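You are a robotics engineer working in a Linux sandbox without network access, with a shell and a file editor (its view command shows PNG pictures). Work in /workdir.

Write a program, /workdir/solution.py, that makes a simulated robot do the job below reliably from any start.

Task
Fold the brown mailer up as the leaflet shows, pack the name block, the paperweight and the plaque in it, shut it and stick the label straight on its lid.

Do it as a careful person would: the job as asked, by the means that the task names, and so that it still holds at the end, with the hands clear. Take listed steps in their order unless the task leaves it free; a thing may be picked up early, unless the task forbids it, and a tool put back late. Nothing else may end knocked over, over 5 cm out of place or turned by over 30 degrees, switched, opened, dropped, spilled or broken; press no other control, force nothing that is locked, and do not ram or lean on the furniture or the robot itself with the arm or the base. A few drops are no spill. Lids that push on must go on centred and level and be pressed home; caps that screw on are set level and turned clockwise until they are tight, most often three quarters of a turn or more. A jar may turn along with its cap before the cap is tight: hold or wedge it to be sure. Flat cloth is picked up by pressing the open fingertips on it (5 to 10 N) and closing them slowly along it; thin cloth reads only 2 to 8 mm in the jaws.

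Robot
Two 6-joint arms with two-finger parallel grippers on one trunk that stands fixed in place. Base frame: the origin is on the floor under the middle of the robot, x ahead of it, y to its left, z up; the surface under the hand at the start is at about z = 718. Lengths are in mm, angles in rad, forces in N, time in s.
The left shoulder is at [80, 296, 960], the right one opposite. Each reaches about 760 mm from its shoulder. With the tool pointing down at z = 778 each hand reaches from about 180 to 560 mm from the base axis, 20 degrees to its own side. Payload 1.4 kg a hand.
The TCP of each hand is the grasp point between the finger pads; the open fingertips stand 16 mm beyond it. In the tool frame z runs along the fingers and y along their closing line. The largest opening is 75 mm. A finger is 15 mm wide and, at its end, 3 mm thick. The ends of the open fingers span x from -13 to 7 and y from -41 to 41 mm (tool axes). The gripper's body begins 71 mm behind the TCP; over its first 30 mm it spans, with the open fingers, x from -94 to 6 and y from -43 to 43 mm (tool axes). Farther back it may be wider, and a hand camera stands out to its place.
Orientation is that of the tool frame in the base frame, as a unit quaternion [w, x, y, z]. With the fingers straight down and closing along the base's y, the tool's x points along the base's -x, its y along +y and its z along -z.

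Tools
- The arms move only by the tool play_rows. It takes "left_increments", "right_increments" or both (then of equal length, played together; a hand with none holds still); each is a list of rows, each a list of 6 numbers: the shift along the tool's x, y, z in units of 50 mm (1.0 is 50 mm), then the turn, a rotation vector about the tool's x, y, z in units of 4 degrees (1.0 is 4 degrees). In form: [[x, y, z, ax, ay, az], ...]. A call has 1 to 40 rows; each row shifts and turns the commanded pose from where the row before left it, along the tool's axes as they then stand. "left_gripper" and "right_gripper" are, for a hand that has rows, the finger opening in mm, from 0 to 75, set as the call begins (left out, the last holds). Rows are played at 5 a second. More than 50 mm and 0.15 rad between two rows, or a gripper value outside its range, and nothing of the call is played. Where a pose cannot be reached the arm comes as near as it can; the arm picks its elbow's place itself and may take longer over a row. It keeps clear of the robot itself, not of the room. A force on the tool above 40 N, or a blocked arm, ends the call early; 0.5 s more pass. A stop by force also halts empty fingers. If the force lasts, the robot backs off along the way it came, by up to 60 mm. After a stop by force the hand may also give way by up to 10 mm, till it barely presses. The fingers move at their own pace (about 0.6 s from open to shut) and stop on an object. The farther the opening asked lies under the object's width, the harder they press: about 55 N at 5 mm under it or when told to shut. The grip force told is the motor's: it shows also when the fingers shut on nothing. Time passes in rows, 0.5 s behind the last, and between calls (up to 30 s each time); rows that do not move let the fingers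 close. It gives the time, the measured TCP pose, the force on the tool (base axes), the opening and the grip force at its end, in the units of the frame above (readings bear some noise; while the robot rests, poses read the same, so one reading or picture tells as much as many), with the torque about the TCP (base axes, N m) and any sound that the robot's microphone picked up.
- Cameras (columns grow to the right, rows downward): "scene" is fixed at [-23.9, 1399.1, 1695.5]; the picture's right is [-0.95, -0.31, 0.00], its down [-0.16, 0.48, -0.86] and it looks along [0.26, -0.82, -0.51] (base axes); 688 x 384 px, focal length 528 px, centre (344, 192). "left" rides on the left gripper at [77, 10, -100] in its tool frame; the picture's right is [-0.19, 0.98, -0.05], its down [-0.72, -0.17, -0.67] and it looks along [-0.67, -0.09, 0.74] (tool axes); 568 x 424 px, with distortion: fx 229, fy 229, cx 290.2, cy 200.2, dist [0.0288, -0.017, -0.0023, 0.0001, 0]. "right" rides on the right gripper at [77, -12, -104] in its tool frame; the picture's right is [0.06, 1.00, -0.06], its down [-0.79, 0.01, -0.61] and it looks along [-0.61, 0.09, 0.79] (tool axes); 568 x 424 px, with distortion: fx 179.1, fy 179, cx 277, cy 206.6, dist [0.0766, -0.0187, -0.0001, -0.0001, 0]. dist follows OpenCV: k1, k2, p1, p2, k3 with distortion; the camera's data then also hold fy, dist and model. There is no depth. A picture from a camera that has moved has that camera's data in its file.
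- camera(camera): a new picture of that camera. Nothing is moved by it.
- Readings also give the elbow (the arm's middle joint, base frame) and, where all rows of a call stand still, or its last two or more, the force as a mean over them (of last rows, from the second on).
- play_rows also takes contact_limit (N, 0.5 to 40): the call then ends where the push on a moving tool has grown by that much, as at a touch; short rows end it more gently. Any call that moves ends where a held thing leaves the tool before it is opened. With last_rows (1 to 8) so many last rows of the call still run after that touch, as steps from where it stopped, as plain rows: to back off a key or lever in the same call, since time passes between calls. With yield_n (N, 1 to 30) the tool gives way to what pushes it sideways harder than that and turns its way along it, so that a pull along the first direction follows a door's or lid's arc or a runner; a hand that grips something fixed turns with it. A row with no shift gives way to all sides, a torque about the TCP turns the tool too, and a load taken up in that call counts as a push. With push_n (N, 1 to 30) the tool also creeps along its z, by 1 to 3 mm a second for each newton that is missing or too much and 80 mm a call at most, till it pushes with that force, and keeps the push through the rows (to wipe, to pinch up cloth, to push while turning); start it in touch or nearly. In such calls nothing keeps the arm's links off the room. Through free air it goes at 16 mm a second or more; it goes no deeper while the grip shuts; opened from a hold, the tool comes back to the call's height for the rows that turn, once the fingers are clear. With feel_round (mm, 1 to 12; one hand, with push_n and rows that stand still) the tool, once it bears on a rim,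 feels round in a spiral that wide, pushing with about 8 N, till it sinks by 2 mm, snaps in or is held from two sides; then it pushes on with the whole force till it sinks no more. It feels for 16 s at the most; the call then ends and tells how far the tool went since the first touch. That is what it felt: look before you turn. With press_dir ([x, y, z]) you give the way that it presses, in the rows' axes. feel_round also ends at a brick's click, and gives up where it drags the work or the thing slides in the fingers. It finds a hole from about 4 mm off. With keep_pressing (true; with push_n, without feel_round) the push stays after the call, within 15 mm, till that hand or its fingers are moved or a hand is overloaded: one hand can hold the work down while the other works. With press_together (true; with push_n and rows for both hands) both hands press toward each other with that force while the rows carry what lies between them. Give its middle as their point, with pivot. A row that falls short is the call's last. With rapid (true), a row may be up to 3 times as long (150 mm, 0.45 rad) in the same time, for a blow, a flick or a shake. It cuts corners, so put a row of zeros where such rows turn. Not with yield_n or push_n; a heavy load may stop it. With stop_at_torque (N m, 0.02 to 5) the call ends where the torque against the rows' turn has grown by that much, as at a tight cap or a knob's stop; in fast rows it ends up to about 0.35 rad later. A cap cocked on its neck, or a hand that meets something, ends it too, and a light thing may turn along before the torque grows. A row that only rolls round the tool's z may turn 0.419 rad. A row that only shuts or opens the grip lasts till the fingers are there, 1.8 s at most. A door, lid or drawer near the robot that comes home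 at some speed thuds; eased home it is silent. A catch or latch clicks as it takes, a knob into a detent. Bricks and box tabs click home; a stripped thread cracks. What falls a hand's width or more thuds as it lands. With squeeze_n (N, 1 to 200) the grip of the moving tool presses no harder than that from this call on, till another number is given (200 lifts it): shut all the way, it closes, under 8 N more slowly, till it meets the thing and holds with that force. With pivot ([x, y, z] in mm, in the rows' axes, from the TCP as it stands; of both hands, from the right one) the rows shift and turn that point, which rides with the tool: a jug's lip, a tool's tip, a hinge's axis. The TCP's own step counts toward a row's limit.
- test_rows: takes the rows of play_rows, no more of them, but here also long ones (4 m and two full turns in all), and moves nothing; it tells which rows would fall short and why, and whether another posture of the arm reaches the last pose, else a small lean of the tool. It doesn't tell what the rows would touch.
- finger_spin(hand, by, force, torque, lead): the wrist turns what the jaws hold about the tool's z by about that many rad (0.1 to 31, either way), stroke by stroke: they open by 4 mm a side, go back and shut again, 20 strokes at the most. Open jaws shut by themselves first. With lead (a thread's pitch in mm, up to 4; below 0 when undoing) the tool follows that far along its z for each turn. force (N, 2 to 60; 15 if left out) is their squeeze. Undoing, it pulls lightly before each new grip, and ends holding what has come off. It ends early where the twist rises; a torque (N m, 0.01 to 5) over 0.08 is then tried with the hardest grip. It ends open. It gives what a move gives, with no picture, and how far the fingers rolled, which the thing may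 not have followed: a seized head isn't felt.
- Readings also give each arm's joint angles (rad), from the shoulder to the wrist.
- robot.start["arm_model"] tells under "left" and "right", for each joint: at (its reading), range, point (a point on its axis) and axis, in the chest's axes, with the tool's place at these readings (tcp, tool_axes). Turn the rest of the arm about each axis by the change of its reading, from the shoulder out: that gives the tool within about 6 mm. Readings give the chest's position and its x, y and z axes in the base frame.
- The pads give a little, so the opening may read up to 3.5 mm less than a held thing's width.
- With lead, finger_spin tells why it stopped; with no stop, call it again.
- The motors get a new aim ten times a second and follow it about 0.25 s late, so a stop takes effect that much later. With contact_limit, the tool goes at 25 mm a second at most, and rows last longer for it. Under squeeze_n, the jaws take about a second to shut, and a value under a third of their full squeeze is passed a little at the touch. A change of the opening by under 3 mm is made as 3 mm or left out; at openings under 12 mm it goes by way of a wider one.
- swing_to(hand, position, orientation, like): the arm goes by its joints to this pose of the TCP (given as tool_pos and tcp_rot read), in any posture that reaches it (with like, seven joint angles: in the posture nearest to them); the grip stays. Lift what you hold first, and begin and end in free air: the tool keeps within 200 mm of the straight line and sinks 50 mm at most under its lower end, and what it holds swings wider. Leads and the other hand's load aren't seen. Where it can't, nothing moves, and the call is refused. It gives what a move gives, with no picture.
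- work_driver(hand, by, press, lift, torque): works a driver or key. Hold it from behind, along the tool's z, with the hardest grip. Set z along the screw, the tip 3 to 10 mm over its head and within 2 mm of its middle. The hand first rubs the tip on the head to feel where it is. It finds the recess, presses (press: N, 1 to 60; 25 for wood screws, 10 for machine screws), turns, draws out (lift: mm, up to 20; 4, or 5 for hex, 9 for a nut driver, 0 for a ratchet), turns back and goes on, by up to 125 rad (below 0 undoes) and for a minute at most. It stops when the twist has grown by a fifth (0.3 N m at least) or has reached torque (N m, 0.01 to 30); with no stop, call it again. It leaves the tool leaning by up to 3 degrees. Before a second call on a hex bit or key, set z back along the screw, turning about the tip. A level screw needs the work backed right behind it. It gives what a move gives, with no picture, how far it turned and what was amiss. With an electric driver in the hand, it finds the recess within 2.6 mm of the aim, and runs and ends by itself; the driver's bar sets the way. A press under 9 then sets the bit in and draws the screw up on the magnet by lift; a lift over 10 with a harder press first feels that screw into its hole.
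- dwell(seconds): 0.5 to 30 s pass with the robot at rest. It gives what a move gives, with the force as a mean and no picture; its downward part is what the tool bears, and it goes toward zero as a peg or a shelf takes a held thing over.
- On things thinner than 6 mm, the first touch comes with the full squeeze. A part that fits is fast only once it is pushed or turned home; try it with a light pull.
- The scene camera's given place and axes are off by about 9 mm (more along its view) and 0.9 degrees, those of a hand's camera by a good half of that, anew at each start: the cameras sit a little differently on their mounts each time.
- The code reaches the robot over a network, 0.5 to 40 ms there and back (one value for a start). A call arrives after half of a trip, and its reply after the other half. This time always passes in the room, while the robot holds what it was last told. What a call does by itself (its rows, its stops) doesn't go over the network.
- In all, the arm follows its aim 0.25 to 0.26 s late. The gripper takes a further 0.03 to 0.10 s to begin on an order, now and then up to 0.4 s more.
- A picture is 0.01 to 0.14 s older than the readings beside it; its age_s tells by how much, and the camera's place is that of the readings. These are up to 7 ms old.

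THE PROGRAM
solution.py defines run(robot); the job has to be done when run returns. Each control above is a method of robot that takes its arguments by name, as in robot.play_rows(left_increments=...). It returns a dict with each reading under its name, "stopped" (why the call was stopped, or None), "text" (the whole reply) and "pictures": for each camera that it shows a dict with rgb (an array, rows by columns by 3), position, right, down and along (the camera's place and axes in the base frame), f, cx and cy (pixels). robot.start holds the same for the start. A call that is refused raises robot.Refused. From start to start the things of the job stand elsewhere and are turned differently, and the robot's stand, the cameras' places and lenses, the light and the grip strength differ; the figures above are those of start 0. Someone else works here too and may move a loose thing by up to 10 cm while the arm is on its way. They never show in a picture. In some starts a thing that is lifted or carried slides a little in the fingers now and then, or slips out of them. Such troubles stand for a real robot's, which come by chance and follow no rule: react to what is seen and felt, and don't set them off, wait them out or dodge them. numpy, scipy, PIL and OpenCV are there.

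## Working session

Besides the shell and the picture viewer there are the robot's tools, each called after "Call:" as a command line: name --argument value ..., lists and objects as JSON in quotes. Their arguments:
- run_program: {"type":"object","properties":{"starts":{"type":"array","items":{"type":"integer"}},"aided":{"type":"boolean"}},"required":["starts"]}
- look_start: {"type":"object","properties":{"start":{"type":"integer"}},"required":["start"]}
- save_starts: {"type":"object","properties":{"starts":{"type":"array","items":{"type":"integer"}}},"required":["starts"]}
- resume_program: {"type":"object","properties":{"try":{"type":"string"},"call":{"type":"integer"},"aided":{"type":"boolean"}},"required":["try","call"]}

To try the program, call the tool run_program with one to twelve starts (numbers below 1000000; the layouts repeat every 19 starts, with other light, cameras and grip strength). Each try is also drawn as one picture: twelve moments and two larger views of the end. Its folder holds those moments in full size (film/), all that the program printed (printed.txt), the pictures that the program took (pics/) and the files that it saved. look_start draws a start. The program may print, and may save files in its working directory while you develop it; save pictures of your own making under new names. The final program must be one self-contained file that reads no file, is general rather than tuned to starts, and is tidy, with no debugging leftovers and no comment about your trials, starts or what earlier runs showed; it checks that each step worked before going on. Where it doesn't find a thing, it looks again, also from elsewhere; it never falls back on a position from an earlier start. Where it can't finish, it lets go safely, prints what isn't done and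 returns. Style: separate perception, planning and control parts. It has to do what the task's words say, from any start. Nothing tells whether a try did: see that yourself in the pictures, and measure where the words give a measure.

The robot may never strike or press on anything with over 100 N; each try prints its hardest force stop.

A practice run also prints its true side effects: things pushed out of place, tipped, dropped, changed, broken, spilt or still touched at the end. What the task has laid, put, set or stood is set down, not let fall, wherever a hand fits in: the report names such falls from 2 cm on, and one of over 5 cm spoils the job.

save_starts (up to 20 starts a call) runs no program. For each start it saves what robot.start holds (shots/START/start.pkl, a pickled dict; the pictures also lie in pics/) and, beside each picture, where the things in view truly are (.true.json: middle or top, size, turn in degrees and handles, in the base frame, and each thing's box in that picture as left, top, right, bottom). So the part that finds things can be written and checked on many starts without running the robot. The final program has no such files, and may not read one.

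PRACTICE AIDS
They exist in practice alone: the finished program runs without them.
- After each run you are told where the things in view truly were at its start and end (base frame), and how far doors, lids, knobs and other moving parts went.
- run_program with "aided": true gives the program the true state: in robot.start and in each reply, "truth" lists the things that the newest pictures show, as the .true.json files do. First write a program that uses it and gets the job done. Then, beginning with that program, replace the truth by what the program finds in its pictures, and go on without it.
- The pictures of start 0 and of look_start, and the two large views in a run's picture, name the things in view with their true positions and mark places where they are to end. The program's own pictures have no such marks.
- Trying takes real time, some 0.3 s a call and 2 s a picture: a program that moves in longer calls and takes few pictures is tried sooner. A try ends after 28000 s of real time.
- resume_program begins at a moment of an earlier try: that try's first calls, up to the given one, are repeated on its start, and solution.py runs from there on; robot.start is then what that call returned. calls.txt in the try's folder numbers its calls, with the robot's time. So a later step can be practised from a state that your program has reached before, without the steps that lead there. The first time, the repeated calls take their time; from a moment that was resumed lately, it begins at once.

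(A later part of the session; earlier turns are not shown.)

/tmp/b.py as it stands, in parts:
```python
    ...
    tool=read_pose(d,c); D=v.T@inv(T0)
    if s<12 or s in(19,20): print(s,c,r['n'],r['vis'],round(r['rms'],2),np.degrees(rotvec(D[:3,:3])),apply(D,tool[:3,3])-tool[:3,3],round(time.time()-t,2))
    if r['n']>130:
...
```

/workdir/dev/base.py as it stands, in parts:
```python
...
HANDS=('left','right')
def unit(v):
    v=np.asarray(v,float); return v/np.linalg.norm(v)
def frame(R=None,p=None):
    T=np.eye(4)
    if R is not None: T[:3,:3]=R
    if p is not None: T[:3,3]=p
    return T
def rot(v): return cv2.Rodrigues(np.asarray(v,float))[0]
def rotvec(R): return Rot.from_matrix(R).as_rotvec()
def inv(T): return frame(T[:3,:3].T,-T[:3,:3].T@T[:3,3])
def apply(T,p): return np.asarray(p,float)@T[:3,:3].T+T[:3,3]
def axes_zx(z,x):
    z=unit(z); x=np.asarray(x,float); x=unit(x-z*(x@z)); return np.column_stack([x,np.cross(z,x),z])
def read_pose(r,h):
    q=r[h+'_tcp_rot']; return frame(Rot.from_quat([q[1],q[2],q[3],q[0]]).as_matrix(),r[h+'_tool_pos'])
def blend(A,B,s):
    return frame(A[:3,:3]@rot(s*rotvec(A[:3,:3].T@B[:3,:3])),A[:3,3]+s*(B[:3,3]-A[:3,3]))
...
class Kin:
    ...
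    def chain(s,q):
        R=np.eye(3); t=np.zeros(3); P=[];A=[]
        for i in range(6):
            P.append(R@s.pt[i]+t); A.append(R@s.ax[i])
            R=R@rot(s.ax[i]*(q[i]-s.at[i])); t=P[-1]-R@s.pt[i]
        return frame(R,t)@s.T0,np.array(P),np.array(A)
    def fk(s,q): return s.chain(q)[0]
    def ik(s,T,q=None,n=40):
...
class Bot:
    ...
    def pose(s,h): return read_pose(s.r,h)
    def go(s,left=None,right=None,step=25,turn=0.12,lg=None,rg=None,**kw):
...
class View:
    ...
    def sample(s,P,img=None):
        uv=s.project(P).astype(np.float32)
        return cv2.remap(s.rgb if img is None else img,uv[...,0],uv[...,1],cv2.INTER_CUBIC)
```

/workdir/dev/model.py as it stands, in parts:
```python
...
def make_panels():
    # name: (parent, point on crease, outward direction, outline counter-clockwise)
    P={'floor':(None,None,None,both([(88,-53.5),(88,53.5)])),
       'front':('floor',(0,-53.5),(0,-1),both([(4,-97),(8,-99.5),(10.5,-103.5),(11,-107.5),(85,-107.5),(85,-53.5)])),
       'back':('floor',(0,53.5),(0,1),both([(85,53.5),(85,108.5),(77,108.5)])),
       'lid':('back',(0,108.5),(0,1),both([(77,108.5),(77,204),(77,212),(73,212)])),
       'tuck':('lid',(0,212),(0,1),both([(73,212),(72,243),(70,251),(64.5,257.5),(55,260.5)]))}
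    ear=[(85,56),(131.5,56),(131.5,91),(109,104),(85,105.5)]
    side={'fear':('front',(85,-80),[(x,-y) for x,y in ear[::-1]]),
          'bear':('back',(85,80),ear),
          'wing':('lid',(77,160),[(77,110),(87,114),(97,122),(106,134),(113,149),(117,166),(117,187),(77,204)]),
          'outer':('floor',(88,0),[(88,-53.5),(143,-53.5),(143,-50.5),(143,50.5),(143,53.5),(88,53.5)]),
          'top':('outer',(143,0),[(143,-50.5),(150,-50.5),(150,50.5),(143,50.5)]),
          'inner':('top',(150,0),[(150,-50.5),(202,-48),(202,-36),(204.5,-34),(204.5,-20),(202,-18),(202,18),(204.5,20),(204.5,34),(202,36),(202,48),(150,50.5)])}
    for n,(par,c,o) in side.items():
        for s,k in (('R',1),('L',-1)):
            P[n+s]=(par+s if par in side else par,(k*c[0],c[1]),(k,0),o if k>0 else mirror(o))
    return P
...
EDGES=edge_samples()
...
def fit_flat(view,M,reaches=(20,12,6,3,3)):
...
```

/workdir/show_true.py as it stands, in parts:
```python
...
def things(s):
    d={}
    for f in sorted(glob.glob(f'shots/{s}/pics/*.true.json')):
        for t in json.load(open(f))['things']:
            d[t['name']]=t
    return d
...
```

View /workdir/v/a.png

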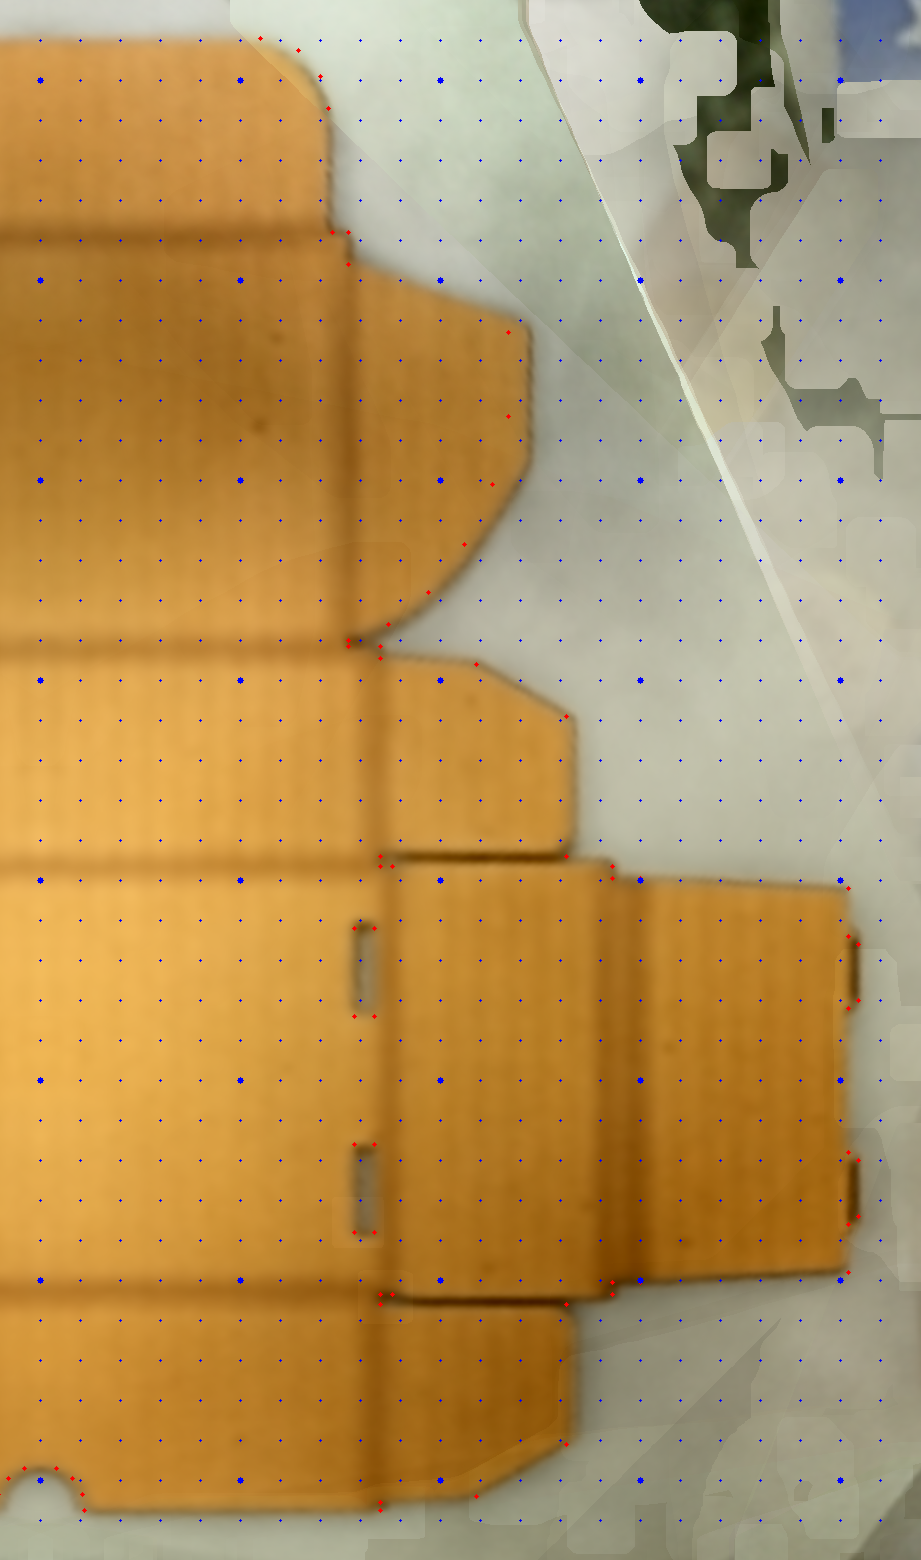

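```bash
cd /workdir; python3 - <<'E'
s=open('dev/model.py').read()
s=s.replace("[(85,56),(131.5,56),(131.5,91),(109,104),(85,105.5)]","[(85,56.5),(130,56.5),(133,59.5),(133,91),(109,104),(85,106)]")
s=s.replace("[(77,110),(87,114),(97,122),(106,134),(113,149),(117,166),(117,187),(77,204)]","[(77,110),(84,111),(96,118),(108,130),(122,154),(122,189),(77,205)]")
s=s.replace("[(88,-53.5),(143,-53.5),(143,-50.5),(143,50.5),(143,53.5),(88,53.5)]","[(88,-55),(143,-55),(143,-50.5),(143,50.5),(143,55),(88,55)]")
s=s.replace("(72,243),(70,251),(64.5,257.5),(55,260.5)","(72,240),(69.5,250),(62.5,257.5),(52,260.5)")
open('dev/model.py','w').write(s)
E
sed -i 's/if s<12 or s in(19,20)/if 0/' /tmp/b.py; python3 /tmp/b.py; cat > /tmp/c.py <<'E'
import sys,pickle; sys.path[:0]=['/workdir','/workdir/dev']
from model import *
from collections import defaultdict
e=np.array(pickle.load(open('/tmp/errs.pkl','rb'))); E=EDGES[(EDGES[:,5]==0)&(EDGES[:,6]==0)]
G=defaultdict(list)
for i,mm,w,r in e:
    k=E[int(i)]
    if abs(mm)<5: G[NAMES[int(k[0])].rstrip('LR'),float(round(k[3]*np.sign(k[1]),2)),float(round(k[4],2))].append((mm,w))
for k in sorted(G):
    a=np.array(G[k]); print(k,len(a),'%.2f far %.2f near %.2f'%(np.median(a[:,0]),np.median(np.r_[a[a[:,1]==0,0],0]),np.median(np.r_[a[a[:,1]>0.3,0],0])))
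E
python3 /tmp/c.py
cat > solution.py <<'E'
import sys,pickle; sys.path.insert(0,'/workdir/dev')
from base import *
def run(robot):
    b=Bot(robot); log=[]; rng=np.random.default_rng(0)
    def shot(c,tag=''):
        r=robot.camera(camera=c); log.append((c,b.r,r,tag,dict(b.cmd)))
    D=axes_zx([0,0,-1],[-1,0,0])
    home={'left':frame(D,[300,400,950]),'right':frame(D,[300,-400,950])}
    b.go(**home,lg=0,rg=0)
    for h,sg in (('left',1),('right',-1)):
        K=Kin(robot.start,h); n=0
        while n<30:
            p=rng.uniform([250,-100,770],[520,200,930]); az=np.arctan2(p[1]-sg*300,p[0]-60)
            R=rot([0,0,az])@rot([rng.uniform(-.6,.6),rng.uniform(-.7,.3),0])@rot([0,0,rng.uniform(-1.5,1.5)])@D
            T=frame(R,p)
            q=np.array(b.r[h+'_joint angles'])[J]; ok=True
            for s in np.linspace(0,1,12):
                q,e=K.ik(blend(b.cmd[h],T,s),q); ok&=e<1 and (np.abs(q[:,None]-K.rng).min()>0.08)
            if not ok or apply(T,[80,0,-100])[0]<190: continue
            b.go(**{h:[T,T,T]},step=35,turn=.14); shot(h,'cal'); n+=1
            if np.linalg.norm(b.pose(h)[:3,3]-p)>8: print('off',h,n); b.cmd[h]=b.pose(h)
        b.go(**{h:home[h]})
    # gripper portraits: right hand is looked at by the left camera
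    b.go(left=frame(axes_zx([0.5,-1,-.35],[0,0,-1]),[380,60,900]))
    for g in (0,75):
        for a in (-45,0,35,70,110,145):
            T=frame(rot([0,0,np.radians(a)])@D,[400,-70,790])
            b.go(right=[T]*4,rg=g,lg=75); shot('left','portrait'); shot('right','own')
    pickle.dump((robot.start,log),open('log.pkl','wb'))
E
```

```text
('bear', 0.08, 1.0) 317 -0.04 far -0.09 near 0.20
('bear', 0.48, 0.88) 440 0.04 far 0.04 near 0.02
('bear', 1.0, -0.0) 544 0.60 far 0.66 near 0.38
('fear', 0.08, -1.0) 281 -0.10 far -0.17 near -0.05
('fear', 0.48, -0.88) 359 -0.35 far -0.50 near -0.22
('fear', 1.0, -0.0) 503 0.29 far 0.25 near 0.40
('front', 0.0, -1.0) 1320 0.18 far 0.15 near 0.26
('inner', 0.05, -1.0) 913 -0.34 far -0.31 near -0.38
('inner', 0.05, 1.0) 961 -0.21 far -0.25 near -0.10
('inner', 1.0, -0.0) 1004 -0.08 far -0.10 near 0.07
('lid', 1.0, -0.0) 91 0.35 far 0.82 near -0.41
('outer', 0.0, -1.0) 104 -0.63 far -0.74 near -0.47
('outer', 0.0, 1.0) 106 -0.46 far -0.42 near -0.48
('top', 0.0, -1.0) 103 -0.09 far 0.26 near -0.39
('top', 0.0, 1.0) 107 0.32 far 0.35 near 0.00
('tuck', 0.0, 1.0) 769 -0.15 far -0.15 near -0.09
('tuck', 0.27, 0.96) 80 -0.31 far -0.31 near 0.00
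('tuck', 0.73, 0.68) 84 -0.61 far -0.51 near -0.66
('tuck', 0.97, 0.24) 90 -0.19 far -0.08 near -0.43
('tuck', 1.0, 0.04) 367 -0.41 far -0.27 near -0.53
('wing', 0.34, 0.94) 777 0.06 far 0.05 near 0.16
('wing', 0.5, -0.86) 100 -1.15 far -1.30 near -1.10
('wing', 0.71, -0.71) 219 -0.70 far -0.62 near -0.77
('wing', 0.86, -0.5) 421 -0.15 far -0.08 near -0.17
('wing', 1.0, -0.0) 601 0.25 far 0.32 near 0.12
```

Call:
run_program --starts '[0]'

```text
start 0: the program ran to its end; ended at 212 s after 160 calls; force stops 0; side effects: none; picture: runs/005_start0/film.png
truly, at the start (base frame, mm): brown mailer middle [348.0, 55.0, 719.0], turned -104.0 degrees; name block middle [280.0, 279.0, 727.0], turned -32.0 degrees; brown mailer inside top [352.0, 54.0, 721.0], turned -104.0 degrees; paperweight middle [506.0, 215.0, 726.0], turned 172.0 degrees; plaque middle [595.0, 267.0, 726.0], turned -151.0 degrees; label middle [557.0, -175.0, 793.0], turned -118.0 degrees; brown mailer left front ear middle [298.0, 179.0, 719.0], turned to -0.0 degrees (shut 90.0, open 0.0); brown mailer left inner wall middle [392.0, 226.0, 719.0], turned to 0.0 degrees (shut 90.0, open 0.0); brown mailer left wall top middle [385.0, 197.0, 719.0], turned to 0.0 degrees (shut 90.0, open 0.0); brown mailer left outer wall middle [377.0, 167.0, 719.0], turned to -0.0 degrees (shut 90.0, open 0.0); brown mailer right front ear middle [244.0, -30.0, 719.0], turned to -0.0 degrees (shut 90.0, open 0.0); brown mailer right outer wall middle [319.0, -58.0, 719.0], turned to -0.0 degrees (shut 90.0, open 0.0); brown mailer right wall top middle [312.0, -88.0, 719.0], turned to 0.0 degrees (shut 90.0, open 0.0); brown mailer right inner wall middle [304.0, -117.0, 719.0],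 turned to 0.0 degrees (shut 90.0, open 0.0); brown mailer front wall middle [270.0, 75.0, 719.0], turned to 0.0 degrees (shut 90.0, open 0.0); brown mailer right back ear middle [398.0, -70.0, 719.0], turned to 0.0 degrees (shut 90.0, open 0.0)
truly, at the end (base frame, mm): brown mailer middle [348.0, 55.0, 719.0], turned -104.0 degrees; name block middle [280.0, 279.0, 727.0], turned -32.0 degrees; brown mailer inside top [352.0, 54.0, 721.0], turned -104.0 degrees; paperweight middle [506.0, 215.0, 726.0], turned 172.0 degrees; plaque middle [595.0, 267.0, 726.0], turned -151.0 degrees; label middle [557.0, -175.0, 793.0], turned -118.0 degrees; brown mailer right back ear middle [398.0, -70.0, 719.0], turned to 0.0 degrees (shut 90.0, open 0.0); brown mailer right outer wall middle [319.0, -58.0, 719.0], turned to -0.0 degrees (shut 90.0, open 0.0); brown mailer right wall top middle [312.0, -88.0, 719.0], turned to 0.0 degrees (shut 90.0, open 0.0); brown mailer right lid wing middle [480.0, -79.0, 719.0], turned to 0.0 degrees (shut 90.0, open 0.0); brown mailer right inner wall middle [304.0, -117.0, 719.0], turned to 0.0 degrees (shut 90.0, open 0.0); brown mailer back wall middle [427.0, 35.0, 719.0], turned to -0.0 degrees (shut 90.0, open 0.0); brown mailer lid middle [503.0, 15.0, 719.0], turned to -0.0 degrees (shut 90.0, open 0.0); brown mailer right front ear middle [244.0, -30.0, 719.0], turned to -0.0 degrees (shut 90.0, open 0.0); brown mailer front wall middle [270.0, 75.0, 719.0], turned to 0.0 degrees (shut 90.0, open 0.0); brown mailer left outer wall middle [377.0, 167.0, 719.0], turned to -0.0 degrees (shut 90.0, open 0.0)
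truly, parts that move: brown mailer left front ear turns from 90 (shut) to 0 (open) degrees: -0 at the start, -0 to -0 on the way, -0 at the end; brown mailer left inner wall turns from 90 (shut) to 0 (open) degrees: 0 at the start, 0 to 0 on the way, 0 at the end; brown mailer left wall top turns from 90 (shut) to 0 (open) degrees: 0 at the start, 0 to 0 on the way, 0 at the end; brown mailer left outer wall turns from 90 (shut) to 0 (open) degrees: -0 at the start, -0 to -0 on the way, -0 at the end; brown mailer right front ear turns from 90 (shut) to 0 (open) degrees: -0 at the start, -0 to -0 on the way, -0 at the end; brown mailer right outer wall turns from 90 (shut) to 0 (open) degrees: -0 at the start, -0 to -0 on the way, -0 at the end; brown mailer right wall top turns from 90 (shut) to 0 (open) degrees: 0 at the start, 0 to 0 on the way, 0 at the end; brown mailer right inner wall turns from 90 (shut) to 0 (open) degrees: 0 at the start, 0 to 0 on the way, 0 at the end
```

```bash
cd /workdir; python3 - <<'E'
s=open('dev/model.py').read()
s=s.replace("(133,59.5),(133,91)","(133.5,59.5),(133.5,90.6)").replace("(84,111),(96,118),(108,130),(122,154),(122,189)","(84,112),(96,119.3),(108,130.7),(122.3,154.5),(122.3,189)").replace("(88,-55),(143,-55)","(88,-54.5),(143,-54.5)").replace("(143,55),(88,55)","(143,54.5),(88,54.5)").replace("(73,212),(72,240),(69.5,250),(62.5,257.5)","(72.5,212),(71.7,240),(69,249.7),(62.2,257)").replace("(77,212),(73,212)","(77,212),(72.5,212)").replace("-48)","-47.5)").replace(",48)",",47.5)")
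open('dev/model.py','w').write(s)
E
cat > /tmp/cal.py <<'E'
import sys,pickle,os; sys.path[:0]=['/workdir','/workdir/dev']
from model import *
from scipy.optimize import least_squares
start,log=pickle.load(open('runs/005_start0/log.pkl','rb'))
M=frame(rot([0,0,np.radians(-104.4)]),[348,55,719.3])
for h in HANDS:
    K=Kin(start,h); D=[]
    for c,r,p,tag,cmd in log:
        if c!=h or tag!='cal': continue
        v=View(p['pictures'][h]); T0=v.T.copy(); f=fit_flat(v,M)
        if f is None or f['n']<50: continue
        q=np.array(r[h+'_joint angles'])[J]; tool=read_pose(r,h)
        D.append((v,T0,f,q,tool,cmd[h]))
    mount=[inv(d[4])@d[1] for d in D]
    print(h,len(D),'fk err',np.abs([(inv(d[4])@K.fk(d[3]))[:3,3] for d in D]).max(0),'mount sd',np.std([m[:3,3] for m in mount],0), 'cmd err',np.std([d[4][:3,3]-d[5][:3,3] for d in D],0),np.mean([d[4][:3,3]-d[5][:3,3] for d in D],0))
    for v,T0,f,q,tool,_ in D[:8]:
        E=v.T@inv(T0); print(f['n'],round(f['rms'],2),np.degrees(rotvec(E[:3,:3])),apply(E,tool[:3,3])-tool[:3,3])
    def grav(q):
        F,P,A=K.chain(q); pts=[(P[1]+P[2])/2,(P[2]+P[3])/2,P[4],P[5],apply(F,[-44,0,-110])]; m=[1.3,1,.4,.35,.7]
        return np.array([sum(m[k]*9.8e-3*np.cross(pts[k]-P[j],[0,0,-1])@A[j] for k in range(max(j-1,0),5)) for j in range(6)])
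    G=[grav(d[3]) for d in D]
    def cam(x,d,g):
        return K.fk(d[3]+x[:6]/200+x[12:18]*g/200+x[18:24]*np.tanh(g/.05)/200)@inv(K.fk(d[3]))@d[1]@frame(rot(x[9:12]/200),x[6:9])
    for name,use in [('mount',range(6,12)),('joints',range(6)),('both',range(12)),('+grav',list(range(18))),('+backlash',list(range(12))+list(range(18,24))),('all',range(24))]:
        use=list(use)
        def full(y): x=np.zeros(24); x[use]=y; return x
        def res(y):
            o=[y*.02]
            for d,g in zip(D,G):
                E=inv(d[0].T)@cam(full(y),d,g); e=np.r_[E[:3,3],200*rotvec(E[:3,:3])]
                o.append(np.linalg.cholesky(d[2]['A']/d[2]['n']).T@e)
            return np.concatenate(o)
        s=least_squares(res,np.zeros(len(use)),loss='soft_l1'); x=full(s.x)
        e=np.array([apply(d[0].T@inv(cam(x,d,g)),d[4][:3,3])-d[4][:3,3] for d,g in zip(D,G)])
        a=np.array([np.degrees(rotvec((d[0].T@inv(cam(x,d,g)))[:3,:3])) for d,g in zip(D,G)])
        print(name,'px %.2f'%np.sqrt(2*s.cost/len(D)),'tip',1.5*np.median(abs(e),0),'deg',(1.5*np.median(abs(a),0)).round(2).tolist(),'dq',np.degrees(x[:6]/200),'mnt',x[6:9],np.degrees(x[9:12]/200),np.degrees(x[12:]/200).round(2).tolist())
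ims=[]
for c,r,p,tag,cmd in log:
    if tag=='portrait':
        im=p['pictures']['left']['rgb'][::-1,::-1]; ims.append((255*(im/255)**.5).astype(np.uint8))
cv2.imwrite('v/a.png',cv2.resize(np.vstack([np.hstack(ims[i:i+4]) for i in (0,4,8)]),None,fx=.8,fy=.8)[...,::-1])
E
python3 /tmp/cal.py
```

```text
left 28 fk err [0.9 0.5 0.5] mount sd [0.2 0.1 0.2] cmd err [1.4 0.9 1.3] [-1.1  1.  -0.8]
143 0.2 [-0.7  0.2  0.4] [-6.  -1.7 -5.1]
83 0.2 [-0.6  0.7 -0.3] [-2.2 -0.5 -2.7]
147 0.22 [-0.8 -0.2 -0.4] [-2.5 -4.1  0.5]
95 0.23 [-0.5  0.6 -1. ] [-1.3 -1.6 -1.1]
81 0.2 [-1.4 -0.5 -0.3] [-3.2 -1.7 -1.3]
91 0.19 [-0.5  0.4 -1.1] [-0.1  0.5  1.1]
131 0.18 [-1.3 -1.4  0. ] [6.1 1.7 1.1]
90 0.3 [-1.3 -0.8 -0.3] [2.5 2.5 2.5]
mount px 1.83 tip [0.9 2.2 2.6] deg [0.7, 0.53, 0.31] dq [0. 0. 0. 0. 0. 0.] mnt [-0.4  1.8 -0.9] [-0.3 -0.8 -0.2] [0.0, 0.0, 0.0, 0.0, 0.0, 0.0, 0.0, 0.0, 0.0, 0.0, 0.0, 0.0]
joints px 1.88 tip [3.5 2.6 1.3] deg [0.39, 0.52, 0.19] dq [-0.4 -0.   0.  -0.2 -1.3 -0.7] mnt [0. 0. 0.] [0. 0. 0.] [0.0, 0.0, 0.0, 0.0, 0.0, 0.0, 0.0, 0.0, 0.0, 0.0, 0.0, 0.0]
both px 1.03 tip [2.4 1.4 1.9] deg [0.27, 0.76, 0.14] dq [-0.5  0.6  0.1 -0.7 -1.   0.3] mnt [ 1.   5.7 -2.8] [-0.  -1.   0.5] [0.0, 0.0, 0.0, 0.0, 0.0, 0.0, 0.0, 0.0, 0.0, 0.0, 0.0, 0.0]
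+grav px 0.76 tip [1.3 0.9 1. ] deg [0.22, 0.3, 0.12] dq [-0.5 -0.8  0.5 -1.1 -0.9 -0. ] mnt [-0.4  3.6  0.5] [-0.  -0.8  0.3] [-0.0, 0.06, 0.08, 0.56, 0.73, 0.03, 0.0, 0.0, 0.0, 0.0, 0.0, 0.0]
+backlash px 0.91 tip [2.  1.5 1.7] deg [0.32, 0.79, 0.17] dq [-0.5  0.3  0.1 -1.  -0.8  0.4] mnt [ 1.4  5.9 -2.3] [-0.  -1.2  0.4] [0.0, 0.0, 0.0, 0.0, 0.0, 0.0, -0.0, 0.3, 0.11, 0.19, -0.1, -0.31]
all px 0.74 tip [1.2 0.9 1. ] deg [0.19, 0.32, 0.14] dq [-0.5 -0.4  0.2 -1.2 -0.8 -0.1] mnt [-0.3  3.8  0.6] [-0.  -0.8  0.2] [-0.0, 0.06, 0.09, 0.43, 0.8, 0.03, 0.0, -0.4, 0.24, 0.1, -0.02, 0.53]
right 29 fk err [0.8 0.7 0.7] mount sd [0.2 0.2 0.2] cmd err [1.7 1.2 1.4] [-1.3 -0.1 -0.4]
88 0.18 [ 0.9 -2.1 -0.4] [-6.1  2.   4.1]
120 0.23 [ 0.1 -2.5 -0.6] [-1.1 -1.4  3.9]
81 0.26 [ 0.9 -2.1 -0.2] [-6.8  5.3  6.9]
99 0.21 [ 0.9 -2.2 -0.4] [-6.1  0.5  7.9]
95 0.16 [ 0.9 -2.2 -0.2] [-7.3  4.8  5. ]
136 0.23 [ 0.  -2.7 -0.5] [-0.8 -1.6 -0.3]
91 0.23 [ 0.5 -2.3 -0.6] [-7.6 -2.   5. ]
116 0.15 [ 0.7 -2.5 -0.4] [-4.3  4.7  4.3]
mount px 2.12 tip [7.1 1.8 4.1] deg [0.75, 2.58, 0.33] dq [0. 0. 0. 0. 0. 0.] mnt [ 1.7  4.3 -1.5] [-0.8 -0.6 -0.2] [0.0, 0.0, 0.0, 0.0, 0.0, 0.0, 0.0, 0.0, 0.0, 0.0, 0.0, 0.0]
joints px 1.90 tip [4.2 3.8 3.6] deg [0.27, 1.08, 0.22] dq [ 0.6 -1.3  1.5 -1.7  1.1  0.6] mnt [0. 0. 0.] [0. 0. 0.] [0.0, 0.0, 0.0, 0.0, 0.0, 0.0, 0.0, 0.0, 0.0, 0.0, 0.0, 0.0]
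both px 1.17 tip [4.5 1.2 2.4] deg [0.39, 1.47, 0.21] dq [ 0.5  0.2  0.5 -1.9  0.6 -0.6] mnt [ 2.2  4.3 -6.2] [-0.5 -1.1  0.6] [0.0, 0.0, 0.0, 0.0, 0.0, 0.0, 0.0, 0.0, 0.0, 0.0, 0.0, 0.0]
+grav px 0.91 tip [3.4 1.7 1.7] deg [0.22, 1.05, 0.21] dq [ 0.6 -2.7  1.6 -2.7  0.7 -1. ] mnt [ 2.8  3.  -1.8] [-0.3 -1.3  1. ] [-0.0, 0.14, 0.1, 0.31, 1.03, 0.01, 0.0, 0.0, 0.0, 0.0, 0.0, 0.0]
+backlash px 1.14 tip [4.8 1.3 2.8] deg [0.44, 1.5, 0.24] dq [ 0.4  0.1  0.3 -2.   0.4 -0.9] mnt [ 2.8  4.3 -6.1] [-0.5 -1.2  0.7] [0.0, 0.0, 0.0, 0.0, 0.0, 0.0, 0.0, 0.08, 0.25, 0.24, -0.04, 0.15]
all px 0.88 tip [3.2 1.6 1.8] deg [0.27, 1.09, 0.25] dq [ 0.6 -1.2  0.7 -2.7  0.7 -0.6] mnt [ 1.9  3.4 -2.5] [-0.3 -1.   0.7] [0.0, 0.12, 0.13, 0.15, -0.28, -0.0, -0.0, -1.2, 0.73, 0.1, 0.22, -0.06]
```

View /workdir/v/a.png

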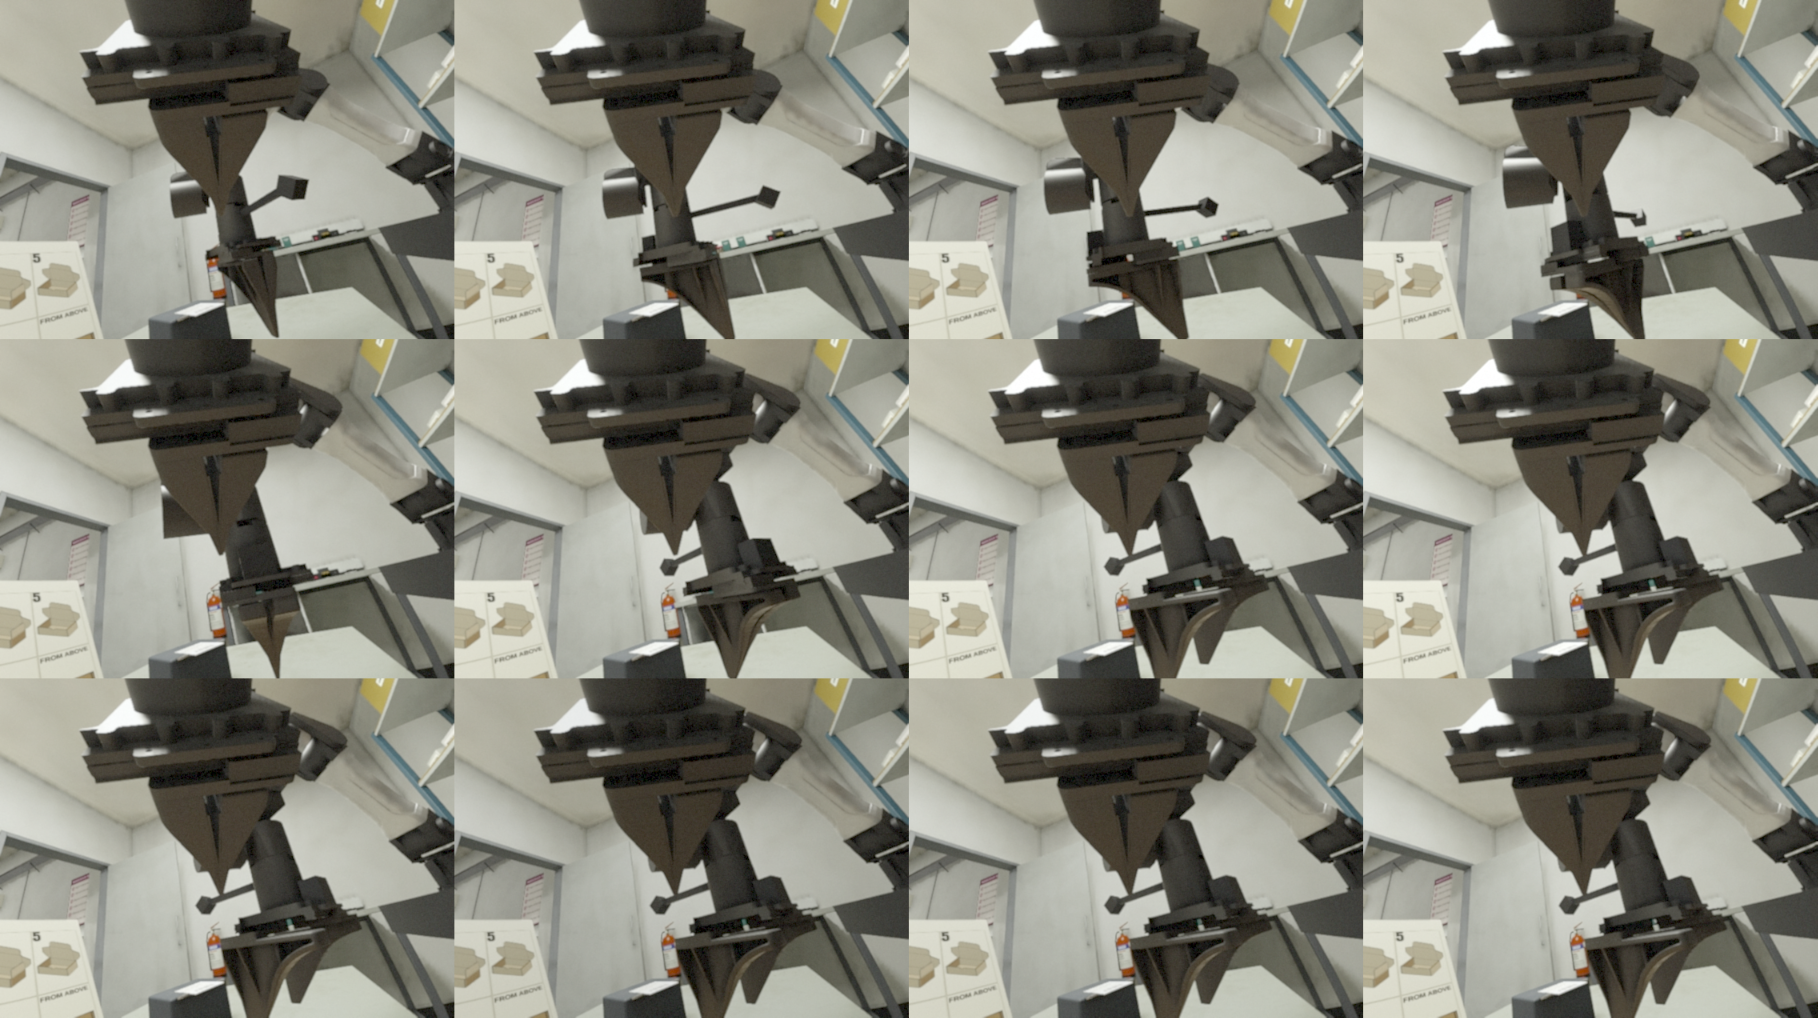

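```bash
cd /workdir; cat > /tmp/cal2.py <<'E'
import sys,pickle,os; sys.path[:0]=['/workdir','/workdir/dev']
from model import *
start,log=pickle.load(open('runs/005_start0/log.pkl','rb'))
M=frame(rot([0,0,np.radians(-104.4)]),[348,55,719.3])
ALL={}
for h in HANDS:
    K=Kin(start,h); D=[]; qp=K.at
    for c,r,p,tag,cmd in log:
        if c!=h or tag!='cal': continue
        v=View(p['pictures'][h]); T0=v.T.copy(); f=fit_flat(v,M)
        q=np.array(r[h+'_joint angles'])[J]; tool=read_pose(r,h); dq=q-qp; qp=q
        if f is None or f['n']<50: continue
        D.append((v.T,T0,f,q,tool,dq,r))
    ALL[h]=(K,D)
pickle.dump(ALL,open('/tmp/all.pkl','wb'))
E
python3 /tmp/cal2.py; cat > /tmp/cal3.py <<'E'
import sys,pickle,os; sys.path[:0]=['/workdir','/workdir/dev']
from model import *
ALL=pickle.load(open('/tmp/all.pkl','rb'))
for h,(K,D) in ALL.items():
    def feats(d):
        q=d[3];F,P,A=K.chain(q); pts=[(P[1]+P[2])/2,(P[2]+P[3])/2,P[4],P[5],apply(F,[-44,0,-110])]; m=[1.3,1,.4,.35,.7]
        g=np.array([sum(m[k]*9.8e-3*np.cross(pts[k]-P[j],[0,0,-1])@A[j] for k in range(max(j-1,0),5)) for j in range(6)])
        C=d[1]; R=C[:3,:3]; tcp=d[4][:3,3]; k=np.pi/180
        def tw(a,p): return np.r_[R.T@np.cross(a,C[:3,3]-p),200*R.T@a]*k
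        def tr(a): return np.r_[R.T@a,0,0,0]
        Jm=np.array([tw(a,p) for a,p in zip(A,P)]); I=np.eye(3)
        return dict(j=Jm,g=Jm*g[:,None],sg=Jm*np.tanh(g/.05)[:,None],gain=Jm*(q-K.at)[:,None],dirn=Jm*np.sign(d[5])[:,None],
          m=np.array([tr(a) for a in F[:3,:3].T]+[tw(a,C[:3,3]) for a in F[:3,:3].T]),wrot=np.array([tw(a,tcp) for a in I]),
          bt=np.array([tr(a) for a in I]),br=np.array([tw(a,P[0]) for a in I]),
          sin=np.vstack([Jm*np.sin(q)[:,None],Jm*np.cos(q)[:,None]]),
          jrot=np.array([tw(a,tcp) for a in A[[0,1,4]]]),
          link=np.array([tr(unit(P[i+1]-P[i])) for i in range(1,4)]))
    Fs=[feats(d) for d in D]
    es=[]
    for d in D:
        E=inv(d[1])@d[0]; es.append(np.r_[E[:3,3],200*rotvec(E[:3,:3])])
    Ls=[np.linalg.cholesky(np.linalg.inv(np.linalg.inv(d[2]['A'])*.3+np.eye(6)*.1)).T for d in D]
    for use in ['j m','j m g','j m g bt','j m g wrot','j m g bt br','j m g bt gain','j m g bt dirn','j m g bt sg','j m g bt link','j m g bt wrot','j m g bt jrot','j m g bt br sg','j m g bt br dirn']:
        u=use.split(); Xs=[np.vstack([f[k] for k in u]).T for f in Fs]
        w=np.ones(len(D))
        for it in range(10):
            X=np.vstack([a*L@x for a,L,x in zip(w,Ls,Xs)]); y=np.concatenate([a*L@e for a,L,e in zip(w,Ls,es)])
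            c=np.linalg.solve(X.T@X+.1*np.eye(X.shape[1]),X.T@y)
            r=np.array([np.linalg.norm(L@(e-x@c)) for L,e,x in zip(Ls,es,Xs)]); w=1/np.sqrt(1+(r/np.median(r)/1.5)**4)
        tip=[]
        for d,e,x in zip(D,es,Xs):
            e=e-x@c; tip.append(d[1][:3,:3]@(e[:3]+np.cross(e[3:]/200,apply(inv(d[1]),d[4][:3,3]))))
        i=np.cumsum([0]+[len(Fs[0][k]) for k in u])
        print(h[0],'%.2f'%np.median(r),'tip',1.5*np.median(np.abs(tip),0),' '.join(f'{k}{c[a:b].round(2 if k=="g" else 1).tolist()}' for k,a,b in zip(u,i,i[1:])))
E
python3 /tmp/cal3.py | tr -d ','
```

```text
l 5.02 tip [2.  1.1 1.2] j[-0.5 -0.1 1.1 -1.4 -1.0 0.2] m[-3.1 -1.2 -4.1 0.2 0.2 1.0]
l 3.54 tip [1.  1.1 0.9] j[-0.5 -0.9 0.5 -1.5 -0.9 0.2] m[-3.5 -1.2 -2.2 0.2 0.2 1.0] g[0.0 0.05 0.16 0.48 0.58 0.13]
l 3.63 tip [0.7 1.  0.9] j[-0.4 -1.4 0.6 -1.0 -0.9 0.2] m[-3.6 -1.2 -2.8 0.2 0.2 1.0] g[0.0 0.07 0.1 0.48 0.42 0.14] bt[0.6 0.4 -3.1]
l 2.90 tip [1.  1.2 0.8] j[-0.6 -0.5 0.1 -0.7 -1.3 0.3] m[-3.7 -1.2 -1.8 0.2 0.1 0.6] g[0.0 0.03 0.13 0.49 0.99 0.06] wrot[0.2 -0.8 -0.5]
l 2.49 tip [0.8 0.9 0.4] j[-0.1 -0.5 0.5 -1.0 -1.4 0.3] m[-4.1 -1.0 -2.1 0.1 0.1 0.8] g[0.0 0.05 0.12 0.39 1.2 0.04] bt[0.7 1.1 -2.5] br[0.2 -0.8 0.1]
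l 2.94 tip [0.7 1.  1. ] j[-0.5 -0.9 0.8 -1.2 -0.9 0.2] m[-3.8 -1.0 -3.2 0.3 0.2 1.0] g[0.0 -0.05 0.13 0.13 -1.73 0.12] bt[1.3 -0.3 -4.0] gain[0.1 0.5 -0.5 -0.6 -1.0 -0.1]
l 2.99 tip [0.7 1.2 0.8] j[-0.4 -1.1 0.4 -1.0 -0.9 0.2] m[-3.7 -1.2 -2.9 0.3 0.2 0.9] g[0.0 0.06 0.1 0.4 0.04 0.11] bt[-0.2 0.9 -3.2] dirn[-0.1 -0.0 -0.1 -0.1 -0.1 -0.1]
l 3.18 tip [0.8 1.  0.8] j[-0.4 -0.6 0.3 -1.2 -0.9 0.3] m[-3.7 -1.2 -2.9 0.3 0.2 1.0] g[0.0 0.06 0.12 0.17 0.38 0.11] bt[0.8 0.5 -2.4] sg[0.0 -0.6 0.3 0.2 0.0 2.2]
l 2.93 tip [0.8 0.7 0.9] j[-0.4 -1.1 0.6 -0.8 -0.9 0.2] m[-4.1 -1.1 -4.0 0.3 0.2 1.0] g[0.0 0.06 0.0 0.52 0.38 0.1] bt[2.3 -0.8 -4.5] link[-2.0 -3.1 -0.3]
l 2.55 tip [0.8 0.8 0.8] j[-0.4 -0.9 0.2 -0.4 -1.4 0.3] m[-4.1 -1.1 -2.2 0.2 0.1 0.6] g[0.0 0.05 0.1 0.41 1.05 0.05] bt[1.4 0.8 -2.1] wrot[0.3 -0.8 -0.3]
l 3.45 tip [0.8 1.  0.9] j[-0.5 -1.2 0.4 -0.8 -1.3 0.1] m[-3.6 -1.1 -2.5 0.3 0.2 0.8] g[0.0 0.06 0.11 0.49 0.53 0.17] bt[0.8 0.6 -2.3] jrot[0.1 -0.2 0.5]
l 1.97 tip [0.7 0.8 0.4] j[-0.1 -0.2 0.3 -1.1 -1.4 0.3] m[-4.0 -1.1 -2.4 0.2 0.1 0.8] g[0.0 0.04 0.12 -0.0 0.85 0.02] bt[1.0 1.0 -2.3] br[0.1 -0.9 0.1] sg[0.0 -0.2 0.3 0.3 0.1 0.3]
l 2.42 tip [0.7 0.8 0.5] j[-0.1 -0.3 0.3 -0.9 -1.4 0.3] m[-4.1 -1.0 -2.4 0.2 0.1 0.8] g[0.0 0.04 0.12 0.3 0.85 0.05] bt[0.2 1.5 -2.9] br[0.2 -0.8 0.1] dirn[-0.1 -0.0 -0.0 -0.1 -0.1 -0.0]
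r 6.51 tip [2.3 1.8 1.7] j[0.8 -0.6 2.0 -3.0 1.3 0.1] m[1.3 0.2 -6.6 0.1 -0.5 0.7]
r 5.85 tip [1.2 2.1 1.5] j[0.9 -2.5 0.4 -2.9 1.4 -0.0] m[-0.6 0.3 -3.4 0.0 -0.4 0.9] g[0.0 0.11 0.44 0.03 0.47 -0.03]
r 3.88 tip [0.9 0.8 1.1] j[0.2 0.1 -1.3 -2.5 1.2 -0.5] m[-0.7 -0.5 -3.6 0.1 -0.3 0.7] g[0.0 0.01 0.32 0.31 0.35 -0.03] bt[-10.0 -0.6 0.9]
r 4.62 tip [1.8 1.9 1.4] j[0.8 -1.8 0.7 -2.6 0.5 -0.6] m[-0.9 -0.6 -4.2 -0.1 -0.3 1.1] g[0.0 0.07 0.28 0.14 0.59 -0.05] wrot[-0.5 -0.9 -0.6]
r 2.27 tip [0.7 0.6 0.5] j[0.1 1.4 -1.2 -2.5 0.5 -0.4] m[-1.0 -0.5 -3.7 0.1 -0.3 0.9] g[0.0 -0.01 0.26 0.35 0.68 -0.04] bt[-9.3 -1.1 -0.0] br[0.1 -1.4 0.1]
r 4.10 tip [0.9 0.9 0.9] j[0.3 1.2 -0.5 -2.9 1.2 -0.4] m[-0.8 -0.5 -4.1 0.1 -0.3 0.6] g[0.0 -0.11 0.21 0.38 3.35 -0.02] bt[-9.5 -0.8 1.8] gain[-0.4 0.5 -0.4 -0.1 1.4 -0.0]
r 3.91 tip [0.8 0.8 0.8] j[0.2 0.5 -1.4 -2.6 1.3 -0.5] m[-0.8 -0.5 -5.1 0.1 -0.3 0.7] g[0.0 -0.02 0.34 0.18 0.11 -0.0] bt[-9.9 -0.4 0.4] dirn[-0.1 0.0 -0.1 -0.0 -0.1 0.1]
r 4.10 tip [1.1 0.9 0.9] j[0.2 0.1 -0.7 -2.6 1.2 -0.5] m[-0.7 -0.5 -3.7 0.1 -0.4 0.7] g[0.0 0.01 0.32 0.18 0.12 -0.03] bt[-10.1 -0.4 0.9] sg[0.0 0.1 -0.7 0.2 0.0 -0.7]
r 4.14 tip [1.  0.8 1.1] j[0.2 0.2 -0.7 -2.2 1.2 -0.4] m[-0.8 -0.4 -4.8 0.1 -0.3 0.6] g[0.0 0.0 0.11 0.4 0.3 -0.03] bt[-6.7 2.1 -2.9] link[-1.2 -4.5 -0.4]
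r 3.71 tip [1.  0.9 1. ] j[0.1 0.1 -1.0 -2.5 0.5 -0.4] m[-0.8 -0.8 -4.2 -0.0 -0.3 0.9] g[0.0 0.0 0.29 0.27 0.24 -0.03] bt[-8.9 -0.7 0.3] wrot[-0.6 -0.7 0.2]
r 4.14 tip [0.7 0.8 1. ] j[0.2 -0.1 -1.1 -2.7 0.7 -0.6] m[-0.8 -0.8 -3.7 0.0 -0.3 0.8] g[0.0 0.01 0.33 0.29 0.28 -0.03] bt[-9.0 -1.2 0.2] jrot[0.0 0.1 0.6]
r 1.97 tip [0.5 0.6 0.5] j[0.1 0.8 -0.6 -2.5 0.5 -0.4] m[-1.0 -0.5 -3.9 0.1 -0.3 0.9] g[0.0 -0.01 0.26 0.26 0.01 -0.04] bt[-9.2 -0.8 -0.0] br[0.2 -1.5 0.1] sg[0.0 0.8 -0.6 0.1 0.2 -0.8]
r 1.83 tip [0.4 0.6 0.5] j[0.1 1.7 -1.0 -2.4 0.5 -0.4] m[-1.1 -0.6 -4.8 -0.0 -0.3 0.9] g[0.0 -0.01 0.2 0.2 0.53 0.01] bt[-9.3 -0.8 -1.0] br[0.3 -1.7 0.1] dirn[-0.1 -0.0 -0.1 -0.1 -0.1 -0.0]
```

```bash
cd /workdir; cat > /tmp/f.py <<'E'
import sys,pickle,os; sys.path[:0]=['/workdir','/workdir/dev']
from model import *
start,log=pickle.load(open('runs/005_start0/log.pkl','rb'))
def grid(im,x0,z0,k=4):
    im=(255*(im/255)**.45).astype(np.uint8).copy()
    for x in range(-150,150,10):
        for z in range(-250,50,10): cv2.circle(im,((x-x0)*k,(z-z0)*k),1 if (x%50 or z%50) else 3,(0,0,255) if x or z else (255,0,0),-1)
    return im
own=[l for l in log if l[3]=='own']; por=[l for l in log if l[3]=='portrait']
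out=[]
for l in (own[0],own[-1]):
    v=View(l[2]['pictures']['right']); T=read_pose(l[1],'right'); C=inv(T)@v.T
    v.T=frame(rot(np.radians([.05,-.3,.9]))@C[:3,:3],C[:3,3]+[-1,-.5,-4])
    Y,Z=np.meshgrid(np.arange(-80,80,.25),np.arange(-80,30,.25))
    out.append(grid(v.sample(np.dstack([0*Y+5,Y,Z])),-80,-80))
A=np.vstack(out)
out=[]
X,Z=np.meshgrid(np.arange(-120,110,.25),np.arange(-190,30,.25))
d=pickle.load(open('shots/4/start.pkl','rb')); v=View(d['pictures']['scene']); from show_true import *
m=things(4)['brown mailer']; print(fit_flat(v,frame(rot([0,0,np.radians(m['yaw'])]),m['centre']))['n'])
out.append(grid(v.sample(apply(read_pose(d,'right'),np.dstack([X,0*X-39,Z]))),-120,-190))
cv2.imwrite('v/a.png',np.hstack([A]+out)[...,::-1])
E
python3 /tmp/f.py
```

```text
149
```

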